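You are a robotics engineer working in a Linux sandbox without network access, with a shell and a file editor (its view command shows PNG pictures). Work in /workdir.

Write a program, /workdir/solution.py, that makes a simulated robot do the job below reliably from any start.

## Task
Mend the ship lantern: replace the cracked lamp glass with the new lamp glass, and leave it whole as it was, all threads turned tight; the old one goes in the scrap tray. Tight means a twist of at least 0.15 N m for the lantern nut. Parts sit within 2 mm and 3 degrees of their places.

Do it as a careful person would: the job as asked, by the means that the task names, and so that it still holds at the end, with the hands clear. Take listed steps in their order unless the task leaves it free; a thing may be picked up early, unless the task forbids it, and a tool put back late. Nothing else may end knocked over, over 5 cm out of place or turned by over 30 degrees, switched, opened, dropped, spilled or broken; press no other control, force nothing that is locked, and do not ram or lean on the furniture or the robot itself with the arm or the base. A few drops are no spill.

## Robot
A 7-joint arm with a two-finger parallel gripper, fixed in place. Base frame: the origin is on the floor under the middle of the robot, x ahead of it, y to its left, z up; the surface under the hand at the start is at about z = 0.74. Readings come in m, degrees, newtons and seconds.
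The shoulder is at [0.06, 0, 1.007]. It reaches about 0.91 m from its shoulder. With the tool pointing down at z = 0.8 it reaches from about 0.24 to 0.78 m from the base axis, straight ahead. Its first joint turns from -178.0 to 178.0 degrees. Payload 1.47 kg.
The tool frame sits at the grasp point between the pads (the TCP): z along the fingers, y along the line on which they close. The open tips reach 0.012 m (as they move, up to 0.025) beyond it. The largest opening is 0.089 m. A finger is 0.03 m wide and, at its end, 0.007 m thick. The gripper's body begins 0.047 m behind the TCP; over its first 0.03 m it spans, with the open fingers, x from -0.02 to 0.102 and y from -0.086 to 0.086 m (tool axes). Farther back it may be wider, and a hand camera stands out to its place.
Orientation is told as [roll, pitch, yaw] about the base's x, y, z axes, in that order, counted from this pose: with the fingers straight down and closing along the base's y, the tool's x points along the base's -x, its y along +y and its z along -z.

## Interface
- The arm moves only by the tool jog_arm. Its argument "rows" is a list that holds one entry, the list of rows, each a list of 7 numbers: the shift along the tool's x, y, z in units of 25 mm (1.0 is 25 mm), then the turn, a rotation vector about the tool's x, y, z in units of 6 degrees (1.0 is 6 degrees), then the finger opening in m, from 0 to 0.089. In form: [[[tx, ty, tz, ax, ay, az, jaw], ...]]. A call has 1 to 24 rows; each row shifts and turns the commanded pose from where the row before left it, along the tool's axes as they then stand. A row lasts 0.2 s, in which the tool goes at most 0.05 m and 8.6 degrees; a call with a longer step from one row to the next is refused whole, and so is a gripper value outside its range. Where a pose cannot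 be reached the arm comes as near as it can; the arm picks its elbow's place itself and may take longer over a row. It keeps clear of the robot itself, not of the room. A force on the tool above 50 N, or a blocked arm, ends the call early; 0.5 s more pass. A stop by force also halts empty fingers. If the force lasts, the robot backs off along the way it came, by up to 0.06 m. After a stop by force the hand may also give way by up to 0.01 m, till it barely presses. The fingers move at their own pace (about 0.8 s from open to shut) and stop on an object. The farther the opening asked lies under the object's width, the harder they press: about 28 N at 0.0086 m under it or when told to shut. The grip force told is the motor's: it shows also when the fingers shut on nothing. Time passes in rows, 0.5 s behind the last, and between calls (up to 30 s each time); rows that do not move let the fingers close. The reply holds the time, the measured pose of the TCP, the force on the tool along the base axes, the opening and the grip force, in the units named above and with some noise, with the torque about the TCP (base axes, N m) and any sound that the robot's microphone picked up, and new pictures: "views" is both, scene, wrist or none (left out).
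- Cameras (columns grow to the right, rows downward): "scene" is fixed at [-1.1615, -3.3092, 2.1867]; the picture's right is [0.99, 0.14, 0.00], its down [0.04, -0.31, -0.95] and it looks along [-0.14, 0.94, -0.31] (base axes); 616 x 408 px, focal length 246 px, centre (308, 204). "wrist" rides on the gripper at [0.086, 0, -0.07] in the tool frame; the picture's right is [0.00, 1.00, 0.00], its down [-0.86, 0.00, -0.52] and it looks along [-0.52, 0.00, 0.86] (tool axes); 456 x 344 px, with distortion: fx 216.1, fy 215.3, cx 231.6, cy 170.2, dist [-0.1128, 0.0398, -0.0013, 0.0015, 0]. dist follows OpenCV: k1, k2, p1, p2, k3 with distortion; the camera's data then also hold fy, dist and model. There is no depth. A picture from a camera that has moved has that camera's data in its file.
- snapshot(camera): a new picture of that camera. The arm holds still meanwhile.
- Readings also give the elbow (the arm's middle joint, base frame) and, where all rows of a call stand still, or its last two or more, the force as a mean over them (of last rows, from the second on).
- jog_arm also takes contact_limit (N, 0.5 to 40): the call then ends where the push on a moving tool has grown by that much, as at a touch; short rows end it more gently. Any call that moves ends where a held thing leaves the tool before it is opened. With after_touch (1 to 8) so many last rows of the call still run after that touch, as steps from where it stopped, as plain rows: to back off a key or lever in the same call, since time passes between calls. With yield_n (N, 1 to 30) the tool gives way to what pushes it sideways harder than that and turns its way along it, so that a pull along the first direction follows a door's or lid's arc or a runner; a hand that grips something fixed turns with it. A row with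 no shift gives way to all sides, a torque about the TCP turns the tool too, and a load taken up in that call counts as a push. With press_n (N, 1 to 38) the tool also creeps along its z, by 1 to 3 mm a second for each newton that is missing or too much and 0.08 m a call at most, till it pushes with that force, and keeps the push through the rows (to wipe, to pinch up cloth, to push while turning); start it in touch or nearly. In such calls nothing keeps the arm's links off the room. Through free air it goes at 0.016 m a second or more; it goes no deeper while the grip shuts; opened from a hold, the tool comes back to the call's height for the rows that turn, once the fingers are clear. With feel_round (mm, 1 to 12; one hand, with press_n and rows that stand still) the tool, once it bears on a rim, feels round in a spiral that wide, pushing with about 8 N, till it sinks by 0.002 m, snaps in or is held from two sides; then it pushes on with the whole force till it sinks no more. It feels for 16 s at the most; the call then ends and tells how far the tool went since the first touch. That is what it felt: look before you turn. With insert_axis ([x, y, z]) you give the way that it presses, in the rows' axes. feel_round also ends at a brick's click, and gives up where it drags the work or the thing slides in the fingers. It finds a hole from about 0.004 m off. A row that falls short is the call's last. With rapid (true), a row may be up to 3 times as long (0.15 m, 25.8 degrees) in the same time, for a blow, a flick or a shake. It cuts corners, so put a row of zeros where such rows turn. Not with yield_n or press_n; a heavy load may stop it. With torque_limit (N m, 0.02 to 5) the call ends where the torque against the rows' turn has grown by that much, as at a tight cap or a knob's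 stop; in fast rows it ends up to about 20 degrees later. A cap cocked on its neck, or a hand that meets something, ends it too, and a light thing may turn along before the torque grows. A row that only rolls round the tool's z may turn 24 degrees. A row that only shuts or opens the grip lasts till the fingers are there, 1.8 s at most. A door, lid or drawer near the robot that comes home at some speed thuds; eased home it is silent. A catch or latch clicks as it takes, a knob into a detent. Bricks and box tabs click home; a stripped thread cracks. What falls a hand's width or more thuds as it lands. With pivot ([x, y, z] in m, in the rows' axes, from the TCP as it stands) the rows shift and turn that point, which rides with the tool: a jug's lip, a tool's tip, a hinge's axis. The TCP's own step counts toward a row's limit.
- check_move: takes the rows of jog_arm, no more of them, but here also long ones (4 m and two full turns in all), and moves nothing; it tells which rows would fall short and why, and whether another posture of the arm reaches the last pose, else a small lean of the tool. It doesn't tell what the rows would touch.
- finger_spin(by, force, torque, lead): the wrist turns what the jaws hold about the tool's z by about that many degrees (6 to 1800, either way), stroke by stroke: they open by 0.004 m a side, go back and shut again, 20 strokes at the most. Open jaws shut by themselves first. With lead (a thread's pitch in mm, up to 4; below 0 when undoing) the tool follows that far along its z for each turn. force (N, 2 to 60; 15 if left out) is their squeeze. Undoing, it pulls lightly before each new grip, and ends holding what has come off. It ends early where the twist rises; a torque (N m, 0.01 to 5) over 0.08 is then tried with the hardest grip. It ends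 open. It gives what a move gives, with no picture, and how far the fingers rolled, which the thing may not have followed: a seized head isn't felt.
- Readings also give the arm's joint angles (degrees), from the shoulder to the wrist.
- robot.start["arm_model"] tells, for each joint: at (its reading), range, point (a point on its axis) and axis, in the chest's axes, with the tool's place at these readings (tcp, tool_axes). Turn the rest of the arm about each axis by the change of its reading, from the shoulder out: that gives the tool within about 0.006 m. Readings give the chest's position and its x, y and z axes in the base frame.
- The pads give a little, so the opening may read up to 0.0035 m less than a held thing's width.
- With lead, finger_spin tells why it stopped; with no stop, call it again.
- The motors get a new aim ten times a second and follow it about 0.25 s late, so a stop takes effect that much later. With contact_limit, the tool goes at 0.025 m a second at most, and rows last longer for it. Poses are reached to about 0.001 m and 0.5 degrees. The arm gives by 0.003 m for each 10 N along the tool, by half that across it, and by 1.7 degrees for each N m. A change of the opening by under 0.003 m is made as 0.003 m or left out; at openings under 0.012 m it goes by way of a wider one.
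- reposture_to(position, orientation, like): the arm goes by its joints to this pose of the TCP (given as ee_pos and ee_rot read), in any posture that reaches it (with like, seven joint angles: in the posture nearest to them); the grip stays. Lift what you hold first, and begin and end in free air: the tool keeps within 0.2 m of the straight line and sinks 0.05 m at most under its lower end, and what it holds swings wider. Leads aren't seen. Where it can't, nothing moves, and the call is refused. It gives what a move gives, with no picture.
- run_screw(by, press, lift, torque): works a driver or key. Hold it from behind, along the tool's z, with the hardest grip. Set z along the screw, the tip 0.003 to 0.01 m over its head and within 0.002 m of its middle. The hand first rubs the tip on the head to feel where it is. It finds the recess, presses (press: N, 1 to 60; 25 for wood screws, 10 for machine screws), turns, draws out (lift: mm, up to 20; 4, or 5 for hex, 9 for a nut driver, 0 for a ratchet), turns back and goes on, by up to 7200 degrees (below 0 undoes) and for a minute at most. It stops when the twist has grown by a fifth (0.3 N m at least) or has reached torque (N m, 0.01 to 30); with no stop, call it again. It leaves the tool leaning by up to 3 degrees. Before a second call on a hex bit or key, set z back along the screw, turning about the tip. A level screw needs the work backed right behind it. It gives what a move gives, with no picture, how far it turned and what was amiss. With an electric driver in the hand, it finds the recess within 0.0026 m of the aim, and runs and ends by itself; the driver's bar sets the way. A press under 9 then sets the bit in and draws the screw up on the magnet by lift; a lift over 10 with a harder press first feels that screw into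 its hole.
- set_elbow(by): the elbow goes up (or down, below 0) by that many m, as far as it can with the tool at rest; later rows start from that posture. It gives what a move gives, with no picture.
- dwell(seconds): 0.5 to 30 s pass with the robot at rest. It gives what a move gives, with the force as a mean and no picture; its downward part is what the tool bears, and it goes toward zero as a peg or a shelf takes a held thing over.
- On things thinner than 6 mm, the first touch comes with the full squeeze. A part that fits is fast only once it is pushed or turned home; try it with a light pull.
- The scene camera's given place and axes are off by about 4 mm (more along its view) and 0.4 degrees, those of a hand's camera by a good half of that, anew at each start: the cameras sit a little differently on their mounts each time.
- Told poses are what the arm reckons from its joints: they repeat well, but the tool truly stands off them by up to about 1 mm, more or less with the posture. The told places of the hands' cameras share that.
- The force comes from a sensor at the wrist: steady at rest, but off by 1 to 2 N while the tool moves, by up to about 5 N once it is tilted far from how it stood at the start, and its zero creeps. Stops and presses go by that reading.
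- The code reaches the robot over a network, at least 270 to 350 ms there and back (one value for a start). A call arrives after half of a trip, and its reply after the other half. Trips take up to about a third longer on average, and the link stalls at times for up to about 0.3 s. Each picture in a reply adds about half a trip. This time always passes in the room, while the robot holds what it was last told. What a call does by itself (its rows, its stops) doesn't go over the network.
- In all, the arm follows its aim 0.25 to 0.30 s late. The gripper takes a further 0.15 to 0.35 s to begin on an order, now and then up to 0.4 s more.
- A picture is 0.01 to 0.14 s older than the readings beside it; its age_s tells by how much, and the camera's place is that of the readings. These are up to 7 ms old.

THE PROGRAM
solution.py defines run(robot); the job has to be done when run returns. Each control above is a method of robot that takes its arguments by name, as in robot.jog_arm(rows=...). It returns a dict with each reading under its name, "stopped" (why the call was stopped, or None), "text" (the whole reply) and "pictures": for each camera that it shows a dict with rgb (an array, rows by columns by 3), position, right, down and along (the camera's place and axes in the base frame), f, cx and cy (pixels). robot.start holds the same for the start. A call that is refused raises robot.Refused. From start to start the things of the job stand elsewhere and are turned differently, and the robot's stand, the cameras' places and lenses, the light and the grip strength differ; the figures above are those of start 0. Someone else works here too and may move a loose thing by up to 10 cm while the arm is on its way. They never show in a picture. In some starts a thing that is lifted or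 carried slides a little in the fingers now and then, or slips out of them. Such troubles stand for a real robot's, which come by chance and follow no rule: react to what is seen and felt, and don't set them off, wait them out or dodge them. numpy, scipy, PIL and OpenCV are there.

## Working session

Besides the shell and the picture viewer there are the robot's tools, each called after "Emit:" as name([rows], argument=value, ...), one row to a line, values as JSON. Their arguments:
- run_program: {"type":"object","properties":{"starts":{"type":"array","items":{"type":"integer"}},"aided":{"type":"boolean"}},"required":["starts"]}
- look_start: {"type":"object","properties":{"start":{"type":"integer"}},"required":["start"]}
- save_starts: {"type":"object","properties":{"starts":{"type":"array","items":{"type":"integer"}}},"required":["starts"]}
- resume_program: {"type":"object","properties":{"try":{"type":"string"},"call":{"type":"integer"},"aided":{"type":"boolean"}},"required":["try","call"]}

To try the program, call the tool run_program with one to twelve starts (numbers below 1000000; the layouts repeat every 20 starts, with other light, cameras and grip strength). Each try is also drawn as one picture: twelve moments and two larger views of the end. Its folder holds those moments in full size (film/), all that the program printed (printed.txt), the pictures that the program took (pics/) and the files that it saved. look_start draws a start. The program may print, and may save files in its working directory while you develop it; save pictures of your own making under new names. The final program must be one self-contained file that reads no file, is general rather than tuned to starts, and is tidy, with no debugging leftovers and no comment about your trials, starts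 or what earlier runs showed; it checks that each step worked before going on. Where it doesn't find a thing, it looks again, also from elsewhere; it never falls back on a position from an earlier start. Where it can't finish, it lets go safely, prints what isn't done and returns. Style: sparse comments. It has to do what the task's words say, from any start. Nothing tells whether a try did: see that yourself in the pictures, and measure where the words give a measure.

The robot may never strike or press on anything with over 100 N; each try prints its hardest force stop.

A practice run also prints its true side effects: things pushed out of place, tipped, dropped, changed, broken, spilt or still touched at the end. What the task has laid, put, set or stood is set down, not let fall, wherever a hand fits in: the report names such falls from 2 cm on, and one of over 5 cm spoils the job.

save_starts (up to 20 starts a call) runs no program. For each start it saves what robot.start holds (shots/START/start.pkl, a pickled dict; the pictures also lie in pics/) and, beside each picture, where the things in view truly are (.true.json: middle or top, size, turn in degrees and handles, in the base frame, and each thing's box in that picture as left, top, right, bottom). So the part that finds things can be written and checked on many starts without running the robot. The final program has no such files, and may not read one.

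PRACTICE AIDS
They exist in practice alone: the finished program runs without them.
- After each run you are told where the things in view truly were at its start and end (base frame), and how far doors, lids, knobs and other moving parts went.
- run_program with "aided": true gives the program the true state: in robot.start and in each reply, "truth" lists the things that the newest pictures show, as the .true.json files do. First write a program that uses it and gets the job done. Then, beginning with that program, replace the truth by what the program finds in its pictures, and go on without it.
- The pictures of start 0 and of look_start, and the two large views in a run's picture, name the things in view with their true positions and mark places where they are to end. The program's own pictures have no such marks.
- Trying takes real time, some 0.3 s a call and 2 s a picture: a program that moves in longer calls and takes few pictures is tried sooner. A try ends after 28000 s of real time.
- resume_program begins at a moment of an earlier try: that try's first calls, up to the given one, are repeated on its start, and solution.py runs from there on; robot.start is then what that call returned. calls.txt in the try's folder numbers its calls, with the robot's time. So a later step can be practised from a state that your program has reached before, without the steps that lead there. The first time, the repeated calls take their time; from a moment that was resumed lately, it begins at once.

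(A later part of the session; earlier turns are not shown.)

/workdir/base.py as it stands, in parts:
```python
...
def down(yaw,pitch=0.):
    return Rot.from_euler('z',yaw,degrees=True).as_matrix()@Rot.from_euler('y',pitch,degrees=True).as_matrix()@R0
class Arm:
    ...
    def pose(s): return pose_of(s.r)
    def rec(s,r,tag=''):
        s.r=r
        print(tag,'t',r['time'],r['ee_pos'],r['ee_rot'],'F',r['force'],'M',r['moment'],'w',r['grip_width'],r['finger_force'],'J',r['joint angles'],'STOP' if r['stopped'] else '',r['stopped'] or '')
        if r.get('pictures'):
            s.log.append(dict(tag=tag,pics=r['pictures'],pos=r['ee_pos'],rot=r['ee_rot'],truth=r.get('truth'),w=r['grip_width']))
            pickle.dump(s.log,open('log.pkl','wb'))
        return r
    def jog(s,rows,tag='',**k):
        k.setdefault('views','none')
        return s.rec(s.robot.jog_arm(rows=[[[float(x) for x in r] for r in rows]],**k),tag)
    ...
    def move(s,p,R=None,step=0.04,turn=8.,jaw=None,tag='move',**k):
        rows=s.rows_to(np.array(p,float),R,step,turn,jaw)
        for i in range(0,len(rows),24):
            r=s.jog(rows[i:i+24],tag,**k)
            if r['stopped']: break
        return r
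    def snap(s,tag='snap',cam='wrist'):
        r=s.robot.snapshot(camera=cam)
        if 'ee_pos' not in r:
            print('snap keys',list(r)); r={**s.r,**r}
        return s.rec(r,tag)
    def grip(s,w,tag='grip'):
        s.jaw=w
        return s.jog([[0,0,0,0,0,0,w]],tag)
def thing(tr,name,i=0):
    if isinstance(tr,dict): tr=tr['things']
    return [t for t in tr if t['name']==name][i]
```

Emit:
run_program(starts=[0], aided=true)

```text
start 0: the program ran to its end; ended at 46 s after 32 calls; force stops 0; side effects: none; picture: runs/002_start0/film.png
truly, at the start (base frame, m): ship lantern middle [0.413, -0.539, 0.799], turned -143.0 degrees; new lamp glass middle [0.646, -0.327, 0.777], turned 20.0 degrees; lantern hood middle [0.413, -0.539, 0.86], turned -143.0 degrees; lantern nut middle [0.455, -0.508, 0.851], turned -143.0 degrees; lantern nut middle [0.37, -0.571, 0.851], turned -143.0 degrees; cracked lamp glass middle [0.413, -0.539, 0.801], turned -143.0 degrees; scrap tray top [0.238, -0.691, 0.744], turned -141.0 degrees
truly, at the end (base frame, m): ship lantern middle [0.413, -0.539, 0.799], turned -143.0 degrees; new lamp glass middle [0.646, -0.327, 0.777], turned 20.0 degrees; lantern hood middle [0.413, -0.539, 0.86], turned -143.0 degrees; lantern nut middle [0.37, -0.571, 0.851], turned -143.0 degrees; cracked lamp glass middle [0.413, -0.539, 0.801], turned -143.0 degrees; scrap tray top [0.238, -0.691, 0.744], turned -141.0 degrees; scrap tray middle [0.238, -0.691, 0.754], turned -141.0 degrees
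95] [-0.1, -0.2, -74.7] F [-0.3, 0.0, -0.7] M [0.0, -0.03, 0.01] w 0.0888 0.1 J [-32.3, 72.9, -106.8, 44.4, 89.4, 113.5, 175.3]  
snap keys ['stopped', 'text', 'taken', 'truth', 'pictures']
e t 26.2 [0.4142, -0.559, 0.9995] [-0.1, -0.2, -74.7] F [-0.3, 0.0, -0.7] M [0.0, -0.03, 0.01] w 0.0888 0.1 J [-32.3, 72.9, -106.8, 44.4, 89.4, 113.5, 175.3]  
taken
move t 27.8 [0.4146, -0.5587, 1.0001] [0.0, -0.2, -74.6] F [0.0, 0.0, -0.6] M [0.0, 0.0, 0.0] w 0.0888 0.0 J [-32.5, 72.8, -106.7, 44.0, 89.4, 113.6, 175.4]  
move t 29.7 [0.3877, -0.5053, 0.9999] [0.0, -30.1, -52.7] F [0.2, 0.1, -0.4] M [-0.02, 0.01, -0.01] w 0.0888 0.1 J [5.9, 86.4, -114.5, 110.3, 101.7, 92.8, 130.4]  
move t 31.1 [0.3867, -0.506, 0.9323] [0.2, -29.9, -52.4] F [0.1, -0.2, -0.5] M [0.0, -0.02, 0.0] w 0.0888 0.0 J [8.5, 91.3, -107.8, 115.1, 107.6, 88.7, 128.3]  
snap keys ['stopped', 'text', 'taken', 'truth', 'pictures']
f t 31.1 [0.3867, -0.506, 0.9323] [0.2, -29.9, -52.4] F [0.1, -0.2, -0.5] M [0.0, -0.02, 0.0] w 0.0888 0.0 J [8.5, 91.3, -107.8, 115.1, 107.6, 88.7, 128.3]  
taken
move t 32.9 [0.3876, -0.5052, 1.0005] [0.1, -29.8, -52.4] F [-0.1, 0.0, -0.9] M [-0.05, -0.05, 0.0] w 0.0888 0.0 J [5.7, 86.2, -114.6, 109.9, 101.5, 93.3, 130.1]  
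move t 35.7 [0.6504, -0.3584, 0.9996] [-0.8, -2.7, -29.2] F [0.3, 0.4, -0.2] M [-0.04, 0.03, -0.01] w 0.0888 0.0 J [-21.1, 70.7, -105.3, 19.5, 97.6, 110.4, 167.6]  
move t 37.4 [0.6797, -0.3439, 0.8647] [0.1, -0.1, -26.7] F [-0.3, -0.2, -0.1] M [0.03, -0.05, -0.01] w 0.0888 0.0 J [-10.3, 85.2, -106.1, 36.2, 100.5, 103.3, 160.9]  
snap keys ['stopped', 'text', 'taken', 'truth', 'pictures']
g t 37.4 [0.6797, -0.3439, 0.8647] [0.1, -0.1, -26.7] F [-0.3, -0.2, -0.1] M [0.03, -0.05, -0.01] w 0.0888 0.0 J [-10.3, 85.2, -106.1, 36.2, 100.5, 103.3, 160.9]  
taken
move t 39.3 [0.678, -0.342, 0.91] [0.1, -0.2, -26.7] F [0.0, -0.2, -0.4] M [0.03, 0.0, -0.01] w 0.0888 0.1 J [-18.0, 79.1, -105.2, 22.2, 100.1, 105.7, 166.4]  
move t 43.0 [0.3472, -0.6247, 0.9795] [0.1, -0.6, -60.7] F [-0.2, -0.2, -0.1] M [0.03, -0.04, 0.0] w 0.0888 0.1 J [-52.4, 71.7, -99.0, 24.2, 90.7, 109.8, 162.8]  
move t 45.7 [0.3055, -0.6586, 0.9358] [-0.3, -0.8, -64.5] F [0.2, 0.2, -0.1] M [-0.03, 0.02, 0.0] w 0.0888 0.2 J [-58.6, 73.4, -85.0, 21.2, 79.2, 102.9, 164.1]  
snap keys ['stopped', 'text', 'taken', 'truth', 'pictures']
h t 45.7 [0.3055, -0.6586, 0.9358] [-0.3, -0.8, -64.5] F [0.2, 0.2, -0.1] M [-0.03, 0.02, 0.0] w 0.0888 0.2 J [-58.6, 73.4, -85.0, 21.2, 79.2, 102.9, 164.1]  
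taken
```

```bash
cd /workdir; ls -R runs/002_start0 | head -70; cut -c1-220 runs/002_start0/printed.txt | grep -v '^snap\|^taken' | head -50; python3 -c "
import pickle,cv2,numpy as np
L=pickle.load(open('runs/002_start0/log.pkl','rb'))
ims=[cv2.resize(l['pics']['wrist']['rgb'][:,:,::-1],None,fx=2,fy=2,interpolation=cv2.INTER_CUBIC) for l in L]
cv2.imwrite('my/a.png',np.vstack([np.hstack(ims[0:2]),np.hstack(ims[2:4])]))
cv2.imwrite('my/b.png',np.vstack([np.hstack(ims[4:6]),np.hstack(ims[6:8])]))
"
```

```text
runs/002_start0:
calls.txt
film
film.png
log.pkl
pics
printed.txt
solution.py

runs/002_start0/film:
00_0s.png
01_6s.png
02_6s.png
03_11s.png
04_19s.png
05_25s.png
06_25s.png
07_31s.png
08_37s.png
09_43s.png
10_43s.png
11_46s.png

runs/002_start0/pics:
000_scene.json
000_scene.png
000_wrist.json
000_wrist.png
004_wrist.json
004_wrist.png
009_wrist.json
009_wrist.png
014_wrist.json
014_wrist.png
019_wrist.json
019_wrist.png
024_wrist.json
024_wrist.png
029_wrist.json
029_wrist.png
034_wrist.json
034_wrist.png
039_wrist.json
039_wrist.png
[{'name': 'ship lantern', 'centre': [0.413, -0.539, 0.799], 'size': [0.132, 0.132, 0.118], 'yaw': -143.0, 'tilt': 0, 'foot_top_z': [0.74, 0.858]}, {'name': 'new lamp glass', 'centre': [0.646, -0.327, 0.777], 'size': [0.0
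move t 0.9 [0.2344, -0.4211, 1.1224] [0.0, 0.0, 0.0] F [-0.1, 0.1, 0.0] M [-0.01, -0.01, 0.0] w 0.0888 0.1 J [-66.3, -3.4, -1.2, 95.3, -0.1, 88.1, 112.6]  
move t 3.2 [0.419, -0.5465, 1.0173] [-0.3, 0.0, -52.8] F [-0.1, -0.1, 0.0] M [0.02, -0.02, -0.01] w 0.0888 0.1 J [-55.0, 41.9, -3.4, 48.7, 1.9, 89.5, 175.3]  
move t 4.3 [0.4188, -0.5469, 1.0161] [0.2, -0.1, -52.2] F [0.0, 0.2, -0.3] M [-0.03, 0.0, -0.01] w 0.0888 0.0 J [-55.3, 41.7, -3.2, 49.3, 2.3, 89.0, 174.5]  
a t 4.3 [0.4188, -0.5469, 1.0161] [0.2, -0.1, -52.2] F [0.0, 0.2, -0.3] M [-0.03, 0.0, -0.01] w 0.0888 0.0 J [-55.3, 41.7, -3.2, 49.3, 2.3, 89.0, 174.5]  
move t 5.9 [0.4187, -0.547, 1.0159] [0.2, -0.1, -52.2] F [-0.1, 0.0, -0.3] M [0.01, -0.01, 0.0] w 0.0888 0.1 J [-55.3, 41.7, -3.2, 49.3, 2.3, 89.0, 174.5]  
move t 7.2 [0.4331, -0.5653, 0.9989] [0.2, 0.0, -52.7] F [-0.2, -0.1, -0.9] M [0.01, -0.04, 0.0] w 0.0888 0.1 J [-55.7, 53.3, -3.2, 31.9, 2.7, 94.8, 175.4]  
move t 9.3 [0.4338, -0.5668, 0.9394] [0.1, -0.2, -52.7] F [-0.4, -0.5, -0.1] M [0.07, -0.05, 0.0] w 0.0888 0.1 J [-54.7, 47.7, -4.0, 51.7, 3.1, 80.5, 174.8]  
b t 9.3 [0.4338, -0.5668, 0.9394] [0.1, -0.2, -52.7] F [-0.4, -0.5, -0.1] M [0.07, -0.05, 0.0] w 0.0888 0.1 J [-54.7, 47.7, -4.0, 51.7, 3.1, 80.5, 174.8]  
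move t 11.2 [0.4344, -0.5668, 1.0] [0.1, -0.1, -52.7] F [-0.2, 0.2, -0.7] M [-0.04, -0.03, -0.01] w 0.0888 0.0 J [-55.3, 58.0, -6.0, 23.4, 5.2, 98.7, 175.0]  
move t 12.5 [0.4346, -0.5661, 1.0] [0.2, 0.0, -52.7] F [0.0, -0.1, -0.2] M [0.01, 0.0, 0.0] w 0.0888 0.0 J [-55.2, 57.7, -6.0, 23.8, 5.3, 98.6, 175.1]  
move t 13.7 [0.4346, -0.5661, 1.0] [0.2, 0.0, -52.7] F [-0.1, -0.1, -0.3] M [0.01, -0.02, 0.0] w 0.0888 0.1 J [-55.2, 57.7, -6.0, 23.8, 5.3, 98.6, 175.1]  
c t 13.7 [0.4346, -0.5661, 1.0] [0.2, 0.0, -52.7] F [-0.1, -0.1, -0.3] M [0.01, -0.02, 0.0] w 0.0888 0.1 J [-55.2, 57.7, -6.0, 23.8, 5.3, 98.6, 175.1]  
move t 16.1 [0.4346, -0.5661, 1.0] [0.2, 0.0, -52.7] F [0.0, -0.2, -0.2] M [0.02, 0.0, -0.01] w 0.0888 0.2 J [-55.2, 57.7, -6.0, 23.8, 5.3, 98.6, 175.1]  
move t 18.6 [0.4462, -0.5341, 0.9998] [-0.1, 0.3, 8.0] F [0.0, -0.4, -0.1] M [0.07, 0.01, -0.01] w 0.0888 0.1 J [-53.8, 42.7, -0.5, 50.2, 0.0, 87.1, 117.9]  
move t 20.0 [0.4462, -0.5348, 0.937] [0.0, -0.2, 7.1] F [0.4, -0.4, -0.4] M [0.05, 0.07, 0.0] w 0.0888 0.1 J [-53.6, 41.1, -1.1, 63.2, 0.9, 75.7, 118.3]  
d t 20.0 [0.4462, -0.5348, 0.937] [0.0, -0.2, 7.1] F [0.4, -0.4, -0.4] M [0.05, 0.07, 0.0] w 0.0888 0.1 J [-53.6, 41.1, -1.1, 63.2, 0.9, 75.7, 118.3]  
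move t 21.8 [0.4462, -0.5345, 0.9989] [0.1, -0.1, 7.1] F [-0.6, 0.3, -0.3] M [-0.04, -0.09, 0.0] w 0.0888 0.1 J [-53.3, 42.6, -1.7, 50.5, 1.3, 86.9, 118.2]  
move t 25.1 [0.4164, -0.5578, 1.0006] [-0.1, -0.1, -73.5] F [0.0, -0.1, -0.8] M [0.02, 0.02, 0.0] w 0.0888 0.2 J [-31.6, 67.8, -94.2, 43.8, 77.0, 108.5, 175.2]  
move t 26.2 [0.4142, -0.559, 0.9995] [-0.1, -0.2, -74.7] F [-0.3, 0.0, -0.7] M [0.0, -0.03, 0.01] w 0.0888 0.1 J [-32.3, 72.9, -106.8, 44.4, 89.4, 113.5, 175.3]  
e t 26.2 [0.4142, -0.559, 0.9995] [-0.1, -0.2, -74.7] F [-0.3, 0.0, -0.7] M [0.0, -0.03, 0.01] w 0.0888 0.1 J [-32.3, 72.9, -106.8, 44.4, 89.4, 113.5, 175.3]  
move t 27.8 [0.4146, -0.5587, 1.0001] [0.0, -0.2, -74.6] F [0.0, 0.0, -0.6] M [0.0, 0.0, 0.0] w 0.0888 0.0 J [-32.5, 72.8, -106.7, 44.0, 89.4, 113.6, 175.4]  
move t 29.7 [0.3877, -0.5053, 0.9999] [0.0, -30.1, -52.7] F [0.2, 0.1, -0.4] M [-0.02, 0.01, -0.01] w 0.0888 0.1 J [5.9, 86.4, -114.5, 110.3, 101.7, 92.8, 130.4]  
move t 31.1 [0.3867, -0.506, 0.9323] [0.2, -29.9, -52.4] F [0.1, -0.2, -0.5] M [0.0, -0.02, 0.0] w 0.0888 0.0 J [8.5, 91.3, -107.8, 115.1, 107.6, 88.7, 128.3]  
f t 31.1 [0.3867, -0.506, 0.9323] [0.2, -29.9, -52.4] F [0.1, -0.2, -0.5] M [0.0, -0.02, 0.0] w 0.0888 0.0 J [8.5, 91.3, -107.8, 115.1, 107.6, 88.7, 128.3]  
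move t 32.9 [0.3876, -0.5052, 1.0005] [0.1, -29.8, -52.4] F [-0.1, 0.0, -0.9] M [-0.05, -0.05, 0.0] w 0.0888 0.0 J [5.7, 86.2, -114.6, 109.9, 101.5, 93.3, 130.1]  
move t 35.7 [0.6504, -0.3584, 0.9996] [-0.8, -2.7, -29.2] F [0.3, 0.4, -0.2] M [-0.04, 0.03, -0.01] w 0.0888 0.0 J [-21.1, 70.7, -105.3, 19.5, 97.6, 110.4, 167.6]  
move t 37.4 [0.6797, -0.3439, 0.8647] [0.1, -0.1, -26.7] F [-0.3, -0.2, -0.1] M [0.03, -0.05, -0.01] w 0.0888 0.0 J [-10.3, 85.2, -106.1, 36.2, 100.5, 103.3, 160.9]  
g t 37.4 [0.6797, -0.3439, 0.8647] [0.1, -0.1, -26.7] F [-0.3, -0.2, -0.1] M [0.03, -0.05, -0.01] w 0.0888 0.0 J [-10.3, 85.2, -106.1, 36.2, 100.5, 103.3, 160.9]  
move t 39.3 [0.678, -0.342, 0.91] [0.1, -0.2, -26.7] F [0.0, -0.2, -0.4] M [0.03, 0.0, -0.01] w 0.0888 0.1 J [-18.0, 79.1, -105.2, 22.2, 100.1, 105.7, 166.4]  
move t 43.0 [0.3472, -0.6247, 0.9795] [0.1, -0.6, -60.7] F [-0.2, -0.2, -0.1] M [0.03, -0.04, 0.0] w 0.0888 0.1 J [-52.4, 71.7, -99.0, 24.2, 90.7, 109.8, 162.8]  
move t 45.7 [0.3055, -0.6586, 0.9358] [-0.3, -0.8, -64.5] F [0.2, 0.2, -0.1] M [-0.03, 0.02, 0.0] w 0.0888 0.2 J [-58.6, 73.4, -85.0, 21.2, 79.2, 102.9, 164.1]  
h t 45.7 [0.3055, -0.6586, 0.9358] [-0.3, -0.8, -64.5] F [0.2, 0.2, -0.1] M [-0.03, 0.02, 0.0] w 0.0888 0.2 J [-58.6, 73.4, -85.0, 21.2, 79.2, 102.9, 164.1]  
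```

View /workdir/my/a.png

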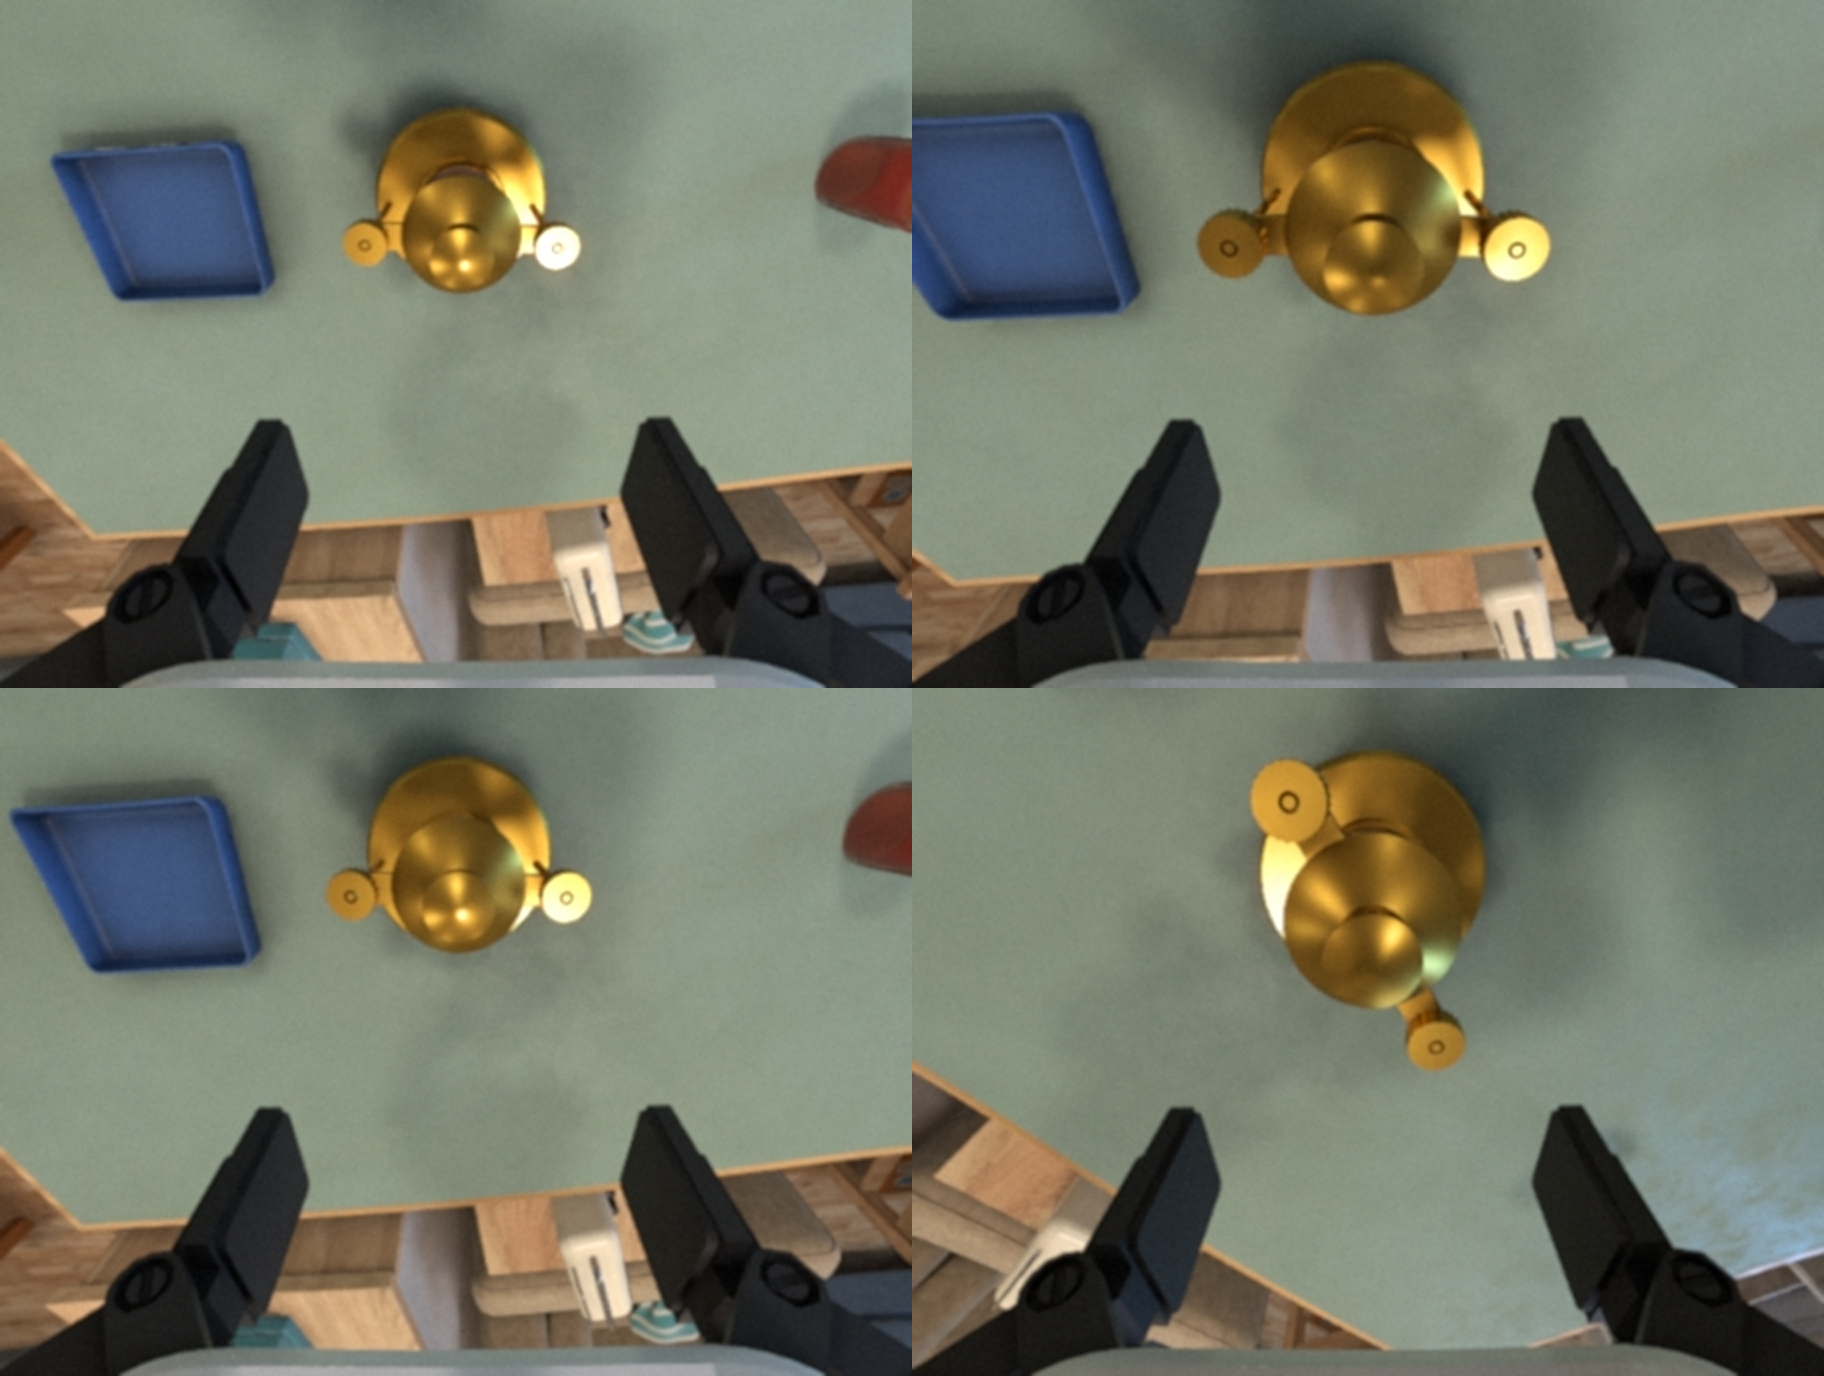

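View /workdir/my/b.png

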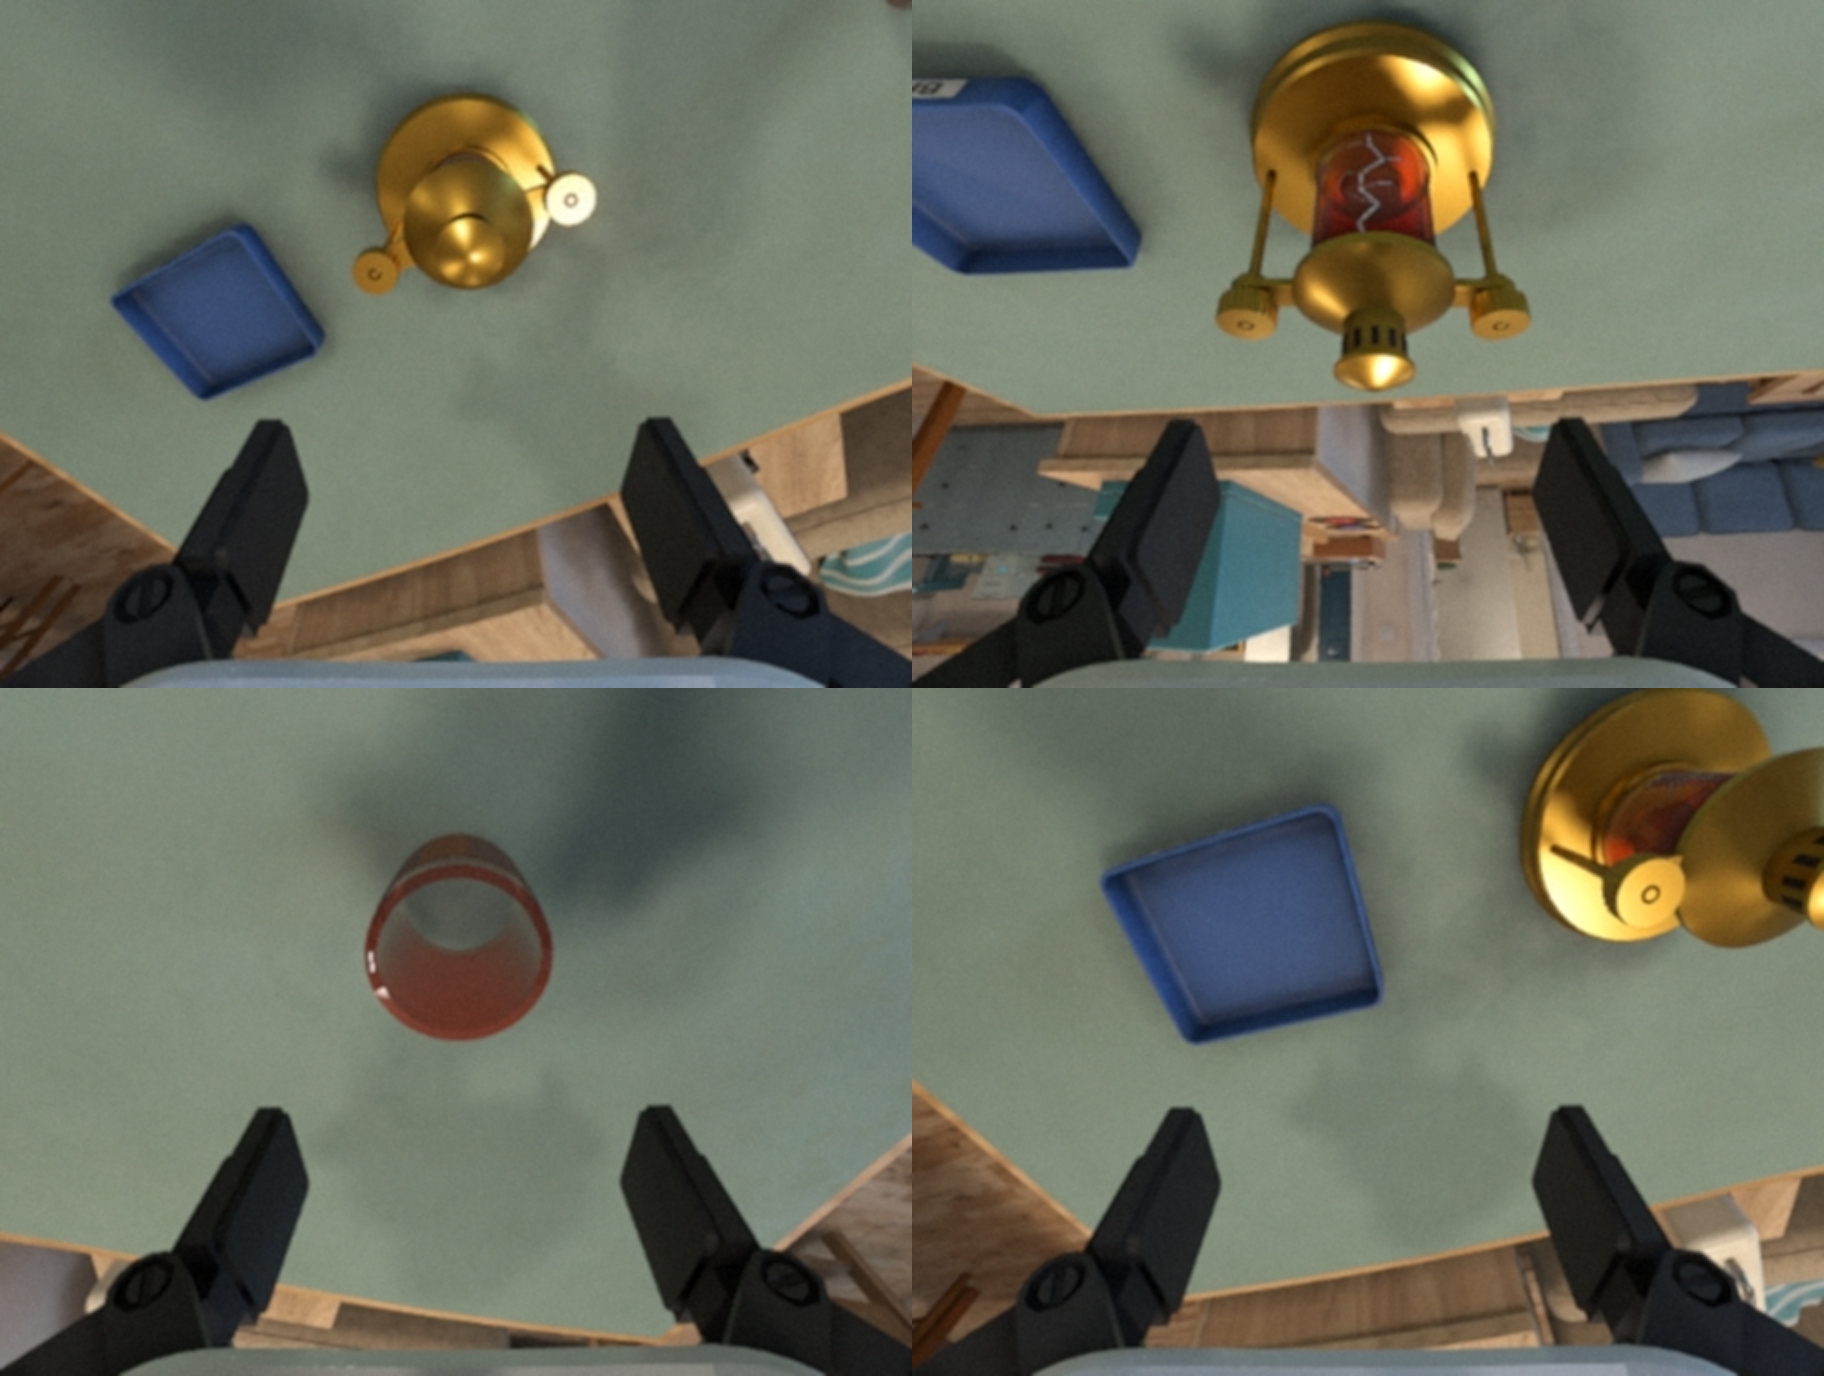

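```bash
cd /workdir
cat base.py > solution.py; cat >> solution.py <<'EOF'
def run(robot):
    a=Arm(robot)
    L=thing(a.truth,'ship lantern'); c=np.array(L['centre']); ly=L['yaw']
    a.move([0.35,-0.35,0.95],down(45))
    for i in range(3): a.rec(robot.dwell(seconds=0.5),'dwell')
    a.jog([[0,0,0,0,0,0,a.jaw]],'zero')
    for k in range(4):
        a.jog([[0.02,0,0,0,0,0,a.jaw]],'x+0.5mm')
    for k in range(4):
        a.jog([[-0.02,0,0,0,0,0,a.jaw]],'x-0.5mm')
    a.rec(robot.dwell(seconds=1),'dwell')
    for w in (0.089,0.07,0.056,0.04,0.025,0.0):
        a.move([0.35,-0.35,0.775],down(45),jaw=w)
        a.grip(w)
        a.snap('w%d'%(w*1000))
        r=a.move([0.35,-0.35,0.745],down(45),step=0.002,contact_limit=3,tag='touch')
        if w==0: print(r['text'])
        a.rec(robot.dwell(seconds=0.5),'dwell')
    a.move([0.35,-0.35,0.9],down(45),jaw=0.089)
    def view(target,yaw,pitch,dist,tag):
        R=down(yaw,pitch)
        al=R@np.array([-0.52,0,0.856]); 
        dn=R@np.array([-0.856,0,-0.52])
        cam=target-al*dist+dn*dist*0.25
        p=cam-R@np.array([0.086,0,-0.07])
        p0,_=a.pose()
        a.move([p0[0],p0[1],max(p0[2],0.95)])
        a.move([p[0],p[1],max(p[2],0.95)],R)
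        a.move(p,R)
        a.rec(robot.dwell(seconds=0.5),'dwell')
        r=a.snap(tag)
    t=np.array([c[0],c[1],0.85])
    view(t,ly+90+10,-60,0.16,'s1')
    view(t,ly+90+40,-60,0.16,'s2')
EOF
sed -i "s/print('snap keys',list(r)); r=/r=/" base.py solution.py
```

```text
(no output)
```

Emit:
run_program(starts=[0], aided=true)

```text
start 0: the program ran to its end; ended at 76 s after 55 calls; force stops 0; side effects: none; picture: runs/003_start0/film.png
truly, at the start (base frame, m): ship lantern middle [0.413, -0.539, 0.799], turned -143.0 degrees; new lamp glass middle [0.646, -0.327, 0.777], turned 20.0 degrees; lantern hood middle [0.413, -0.539, 0.86], turned -143.0 degrees; lantern nut middle [0.455, -0.508, 0.851], turned -143.0 degrees; lantern nut middle [0.37, -0.571, 0.851], turned -143.0 degrees; cracked lamp glass middle [0.413, -0.539, 0.801], turned -143.0 degrees; scrap tray top [0.238, -0.691, 0.744], turned -141.0 degrees
truly, at the end (base frame, m): ship lantern middle [0.413, -0.539, 0.799], turned -143.0 degrees; new lamp glass middle [0.646, -0.327, 0.777], turned 20.0 degrees; lantern hood middle [0.413, -0.539, 0.86], turned -143.0 degrees; lantern nut middle [0.455, -0.508, 0.851], turned -143.0 degrees; lantern nut middle [0.37, -0.571, 0.851], turned -143.0 degrees; cracked lamp glass middle [0.413, -0.539, 0.801], turned -143.0 degrees; scrap tray top [0.238, -0.691, 0.744], turned -141.0 degrees; scrap tray middle [0.238, -0.691, 0.754], turned -141.0 degrees
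 as far along as the tool got
time: 59.9
ee_pos: [0.3498, -0.35, 0.7645]
ee_rot: [0.0, -0.2, 45.3]
force: [0.0, 0.0, 0.3]
moment: [0.03, -0.01, 0.0]
grip_width: 0.0
finger_force: 22.7
joint angles: [-54.0, 18.0, 3.5, 132.1, -1.7, 29.9, 85.4]
elbow: [0.145, -0.112, 1.269]
joints allow a turn about the tool's z of: [130.0, -300.0]
chest position: [0.0, -0.0, 1.007]
chest axes: [[1.0, 0.0, 0.0], [0.0, 1.0, 0.0], [0.0, 0.0, 1.0]]
stopped in row 7: the force on the tool changed by as much as was asked; the commanded pose now lies on the row's line, as far along as the tool got
dwell t 61.2 [0.3498, -0.35, 0.7646] [-0.1, -0.2, 45.3] F [-0.2, 0.0, 0.2] M [0.01, -0.03, 0.0] w 0.0 23.0 J [-54.0, 18.0, 3.5, 132.1, -1.7, 29.9, 85.4]  
move t 62.9 [0.3494, -0.3499, 0.9003] [-0.1, -0.2, 44.8] F [-0.2, -0.1, 0.1] M [0.01, -0.03, 0.0] w 0.0888 0.0 J [-52.8, 1.7, 2.4, 126.6, 0.1, 51.7, 84.7]  
move t 64.2 [0.3503, -0.3494, 0.9489] [-0.1, 0.1, 44.8] F [0.0, -0.5, -0.3] M [0.05, 0.0, -0.01] w 0.0888 0.1 J [-52.3, -1.9, 2.1, 122.2, 0.0, 59.5, 84.9]  
move t 67.7 [0.3708, -0.5001, 0.9502] [-0.5, -60.0, -42.6] F [0.5, 0.7, 0.1] M [-0.03, 0.04, -0.11] w 0.0888 0.1 J [-52.8, 7.1, -5.3, 124.5, 128.8, 17.0, 42.6]  
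move t 68.8 [0.3711, -0.4992, 0.9259] [0.4, -60.2, -43.4] F [0.1, 0.3, 0.1] M [-0.01, 0.01, -0.03] w 0.0888 0.1 J [-52.6, 9.6, -6.4, 125.1, 133.9, 20.1, 37.4]  
dwell t 70.1 [0.3711, -0.4991, 0.9258] [0.4, -60.2, -43.4] F [0.2, 0.0, 0.2] M [0.02, 0.02, -0.01] w 0.0888 0.1 J [-52.6, 9.6, -6.3, 125.1, 133.8, 20.0, 37.5]  
s1 t 70.1 [0.3711, -0.4991, 0.9258] [0.4, -60.2, -43.4] F [0.2, 0.0, 0.2] M [0.02, 0.02, -0.01] w 0.0888 0.1 J [-52.6, 9.6, -6.3, 125.1, 133.8, 20.0, 37.5]  
move t 71.7 [0.3707, -0.4998, 0.9503] [0.5, -60.1, -43.5] F [0.4, 0.6, -0.1] M [-0.05, 0.01, -0.09] w 0.0888 0.0 J [-52.6, 7.0, -5.6, 124.7, 128.5, 17.4, 43.3]  
move t 73.4 [0.358, -0.5253, 0.9496] [-0.5, -59.8, -12.2] F [0.2, 0.6, -0.2] M [-0.04, -0.02, -0.07] w 0.0888 0.0 J [-67.1, 15.5, -7.2, 115.9, 83.8, 51.2, 58.9]  
move t 74.5 [0.3562, -0.5261, 0.926] [0.9, -60.2, -13.9] F [-0.4, 0.4, -0.4] M [-0.03, -0.1, -0.03] w 0.0888 0.2 J [-67.4, 18.1, -7.1, 116.3, 86.7, 51.3, 55.8]  
dwell t 75.8 [0.3562, -0.526, 0.9263] [0.8, -60.1, -13.9] F [-0.3, 0.5, -0.5] M [-0.03, -0.1, -0.04] w 0.0888 0.1 J [-67.4, 18.0, -7.1, 116.3, 86.6, 51.3, 55.9]  
s2 t 75.8 [0.3562, -0.526, 0.9263] [0.8, -60.1, -13.9] F [-0.3, 0.5, -0.5] M [-0.03, -0.1, -0.04] w 0.0888 0.1 J [-67.4, 18.0, -7.1, 116.3, 86.6, 51.3, 55.9]
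```

```bash
cd /workdir; grep -E '^(move|dwell|zero|x|touch|grip)' runs/003_start0/printed.txt | sed 's/ M \[[^]]*\]//; s/J \[[^]]*\]//' | cut -c1-130 | head -42; python3 -c "
import pickle,cv2,numpy as np
L=pickle.load(open('runs/003_start0/log.pkl','rb'))
ims=[cv2.resize(l['pics']['wrist']['rgb'][::-1,::-1,::-1][100:330,100:350],None,fx=3.6,fy=3.6,interpolation=cv2.INTER_CUBIC) for l in L[-2:]]
a=np.hstack(ims)
b=np.hstack([l['pics']['wrist']['rgb'][:,:,::-1] for l in [L[2],L[3],L[4],L[5]]])[:,:a.shape[1]]
cv2.imwrite('my/a.png',np.vstack([a,b]))
"
```

```text
move t 1.9 [0.3503, -0.3493, 0.95] [0.3, -0.1, 45.0] F [0.1, 0.0, -0.5] w 0.0888 0.1   
dwell t 3.3 [0.35, -0.3496, 0.9505] [0.2, -0.1, 44.9] F [-0.1, -0.1, -0.5] w 0.0888 0.1   
dwell t 4.6 [0.35, -0.3496, 0.9504] [0.2, -0.1, 44.9] F [-0.1, -0.1, -0.5] w 0.0888 0.1   
dwell t 5.9 [0.35, -0.3496, 0.9504] [0.2, -0.1, 44.9] F [-0.2, -0.2, -0.5] w 0.0888 0.0   
zero t 7.0 [0.35, -0.3496, 0.9504] [0.2, -0.1, 44.9] F [-0.2, -0.2, -0.5] w 0.0888 0.1   
x+0.5mm t 8.1 [0.35, -0.3507, 0.9505] [0.2, -0.1, 44.9] F [-0.3, -0.2, -0.6] w 0.0888 0.2   
x+0.5mm t 9.2 [0.35, -0.3506, 0.9505] [0.2, -0.1, 44.9] F [-0.4, -0.2, -0.5] w 0.0888 0.0   
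x+0.5mm t 10.3 [0.3488, -0.3506, 0.9504] [0.2, -0.1, 44.9] F [0.0, 0.0, -0.6] w 0.0888 0.1   
x+0.5mm t 11.4 [0.349, -0.3517, 0.9504] [0.2, -0.1, 44.9] F [-0.2, 0.1, -0.2] w 0.0888 0.1   
x-0.5mm t 12.4 [0.349, -0.3516, 0.9504] [0.2, -0.1, 44.9] F [-0.2, 0.1, -0.3] w 0.0888 0.1   
x-0.5mm t 13.6 [0.3491, -0.3504, 0.9503] [0.2, -0.1, 44.9] F [-0.1, 0.3, -0.1] w 0.0888 0.1   
x-0.5mm t 14.6 [0.3504, -0.3504, 0.9507] [0.2, -0.1, 44.9] F [0.2, 0.3, -0.3] w 0.0888 0.1   
x-0.5mm t 15.7 [0.3502, -0.3505, 0.9507] [0.2, -0.1, 44.9] F [0.2, 0.2, -0.3] w 0.0888 0.2   
dwell t 17.6 [0.3503, -0.3505, 0.9507] [0.2, -0.1, 44.9] F [0.2, 0.3, -0.2] w 0.0888 0.1   
move t 19.4 [0.3505, -0.3501, 0.7745] [0.0, 0.2, 45.0] F [-0.2, 0.0, -0.3] w 0.0888 0.0   
grip t 20.5 [0.3502, -0.3503, 0.7749] [-0.2, 0.2, 45.0] F [0.0, 0.1, -0.3] w 0.0888 0.1   
touch t 24.5 [0.3502, -0.3505, 0.7523] [-0.1, 0.2, 45.0] F [0.4, -0.6, 0.5] w 0.0888 0.1  STOP stopped in row 13: the force on the
dwell t 25.8 [0.3502, -0.3504, 0.7523] [-0.1, 0.2, 45.0] F [0.3, -0.5, 0.5] w 0.0888 0.3   
move t 27.4 [0.3502, -0.3498, 0.7752] [-0.1, -0.2, 45.0] F [0.0, -0.5, -0.2] w 0.07 0.1   
grip t 28.5 [0.3501, -0.3498, 0.7751] [-0.1, -0.2, 45.0] F [0.0, -0.5, -0.1] w 0.07 0.2   
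touch t 32.1 [0.3506, -0.3504, 0.7587] [-0.1, -0.2, 45.0] F [0.1, 0.2, 0.7] w 0.07 0.0  STOP stopped in row 11: the force on the t
dwell t 33.4 [0.3503, -0.3492, 0.7588] [-0.1, -0.2, 45.0] F [-0.3, 0.1, -0.1] w 0.07 0.1   
move t 35.1 [0.3503, -0.3502, 0.7748] [0.2, 0.2, 45.0] F [0.0, -0.1, -0.3] w 0.056 0.0   
grip t 36.2 [0.3502, -0.3501, 0.7747] [0.2, 0.2, 45.0] F [-0.1, 0.0, -0.4] w 0.056 0.0   
touch t 39.2 [0.3505, -0.3506, 0.7619] [0.2, 0.2, 45.0] F [-0.5, 0.4, 0.6] w 0.056 0.0  STOP stopped in row 8: the force on the to
dwell t 40.5 [0.3506, -0.3506, 0.7619] [0.2, 0.2, 45.0] F [-0.3, 0.4, 0.4] w 0.056 0.0   
move t 42.2 [0.3491, -0.3498, 0.7751] [-0.1, -0.2, 45.0] F [0.3, -0.4, -0.1] w 0.04 0.0   
grip t 43.3 [0.3491, -0.3498, 0.775] [-0.1, -0.2, 45.0] F [0.3, -0.3, -0.2] w 0.04 0.0   
touch t 46.1 [0.3493, -0.3501, 0.7643] [0.0, -0.2, 45.0] F [0.3, 0.0, 0.6] w 0.04 0.1  STOP stopped in row 8: the force on the too
dwell t 47.5 [0.3492, -0.3501, 0.7643] [-0.1, -0.2, 45.0] F [0.3, -0.1, 0.3] w 0.04 0.2   
move t 49.1 [0.3501, -0.3493, 0.7751] [0.2, 0.2, 44.9] F [-0.1, -0.2, -0.1] w 0.0248 0.0   
grip t 50.2 [0.3501, -0.3493, 0.7751] [0.2, 0.2, 44.9] F [0.0, -0.3, -0.1] w 0.0248 0.0   
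touch t 53.0 [0.3504, -0.3498, 0.7653] [0.2, 0.1, 44.9] F [-0.6, 0.2, 0.7] w 0.0248 0.0  STOP stopped in row 7: the force on the t
dwell t 54.3 [0.3504, -0.3498, 0.7653] [0.2, 0.2, 44.9] F [-0.3, 0.2, 0.0] w 0.0248 0.0   
move t 56.0 [0.3497, -0.3499, 0.7752] [-0.1, -0.2, 45.4] F [-0.3, -0.3, -0.8] w 0.0 22.6   
grip t 57.1 [0.3496, -0.3499, 0.7751] [-0.1, -0.2, 45.4] F [-0.4, -0.4, -0.8] w 0.0 22.8   
touch t 59.9 [0.3498, -0.35, 0.7645] [0.0, -0.2, 45.3] F [0.0, 0.0, 0.3] w 0.0 22.7  STOP stopped in row 7: the force on the tool 
grip_width: 0.0
dwell t 61.2 [0.3498, -0.35, 0.7646] [-0.1, -0.2, 45.3] F [-0.2, 0.0, 0.2] w 0.0 23.0   
move t 62.9 [0.3494, -0.3499, 0.9003] [-0.1, -0.2, 44.8] F [-0.2, -0.1, 0.1] w 0.0888 0.0   
move t 64.2 [0.3503, -0.3494, 0.9489] [-0.1, 0.1, 44.8] F [0.0, -0.5, -0.3] w 0.0888 0.1   
move t 67.7 [0.3708, -0.5001, 0.9502] [-0.5, -60.0, -42.6] F [0.5, 0.7, 0.1] w 0.0888 0.1   
```

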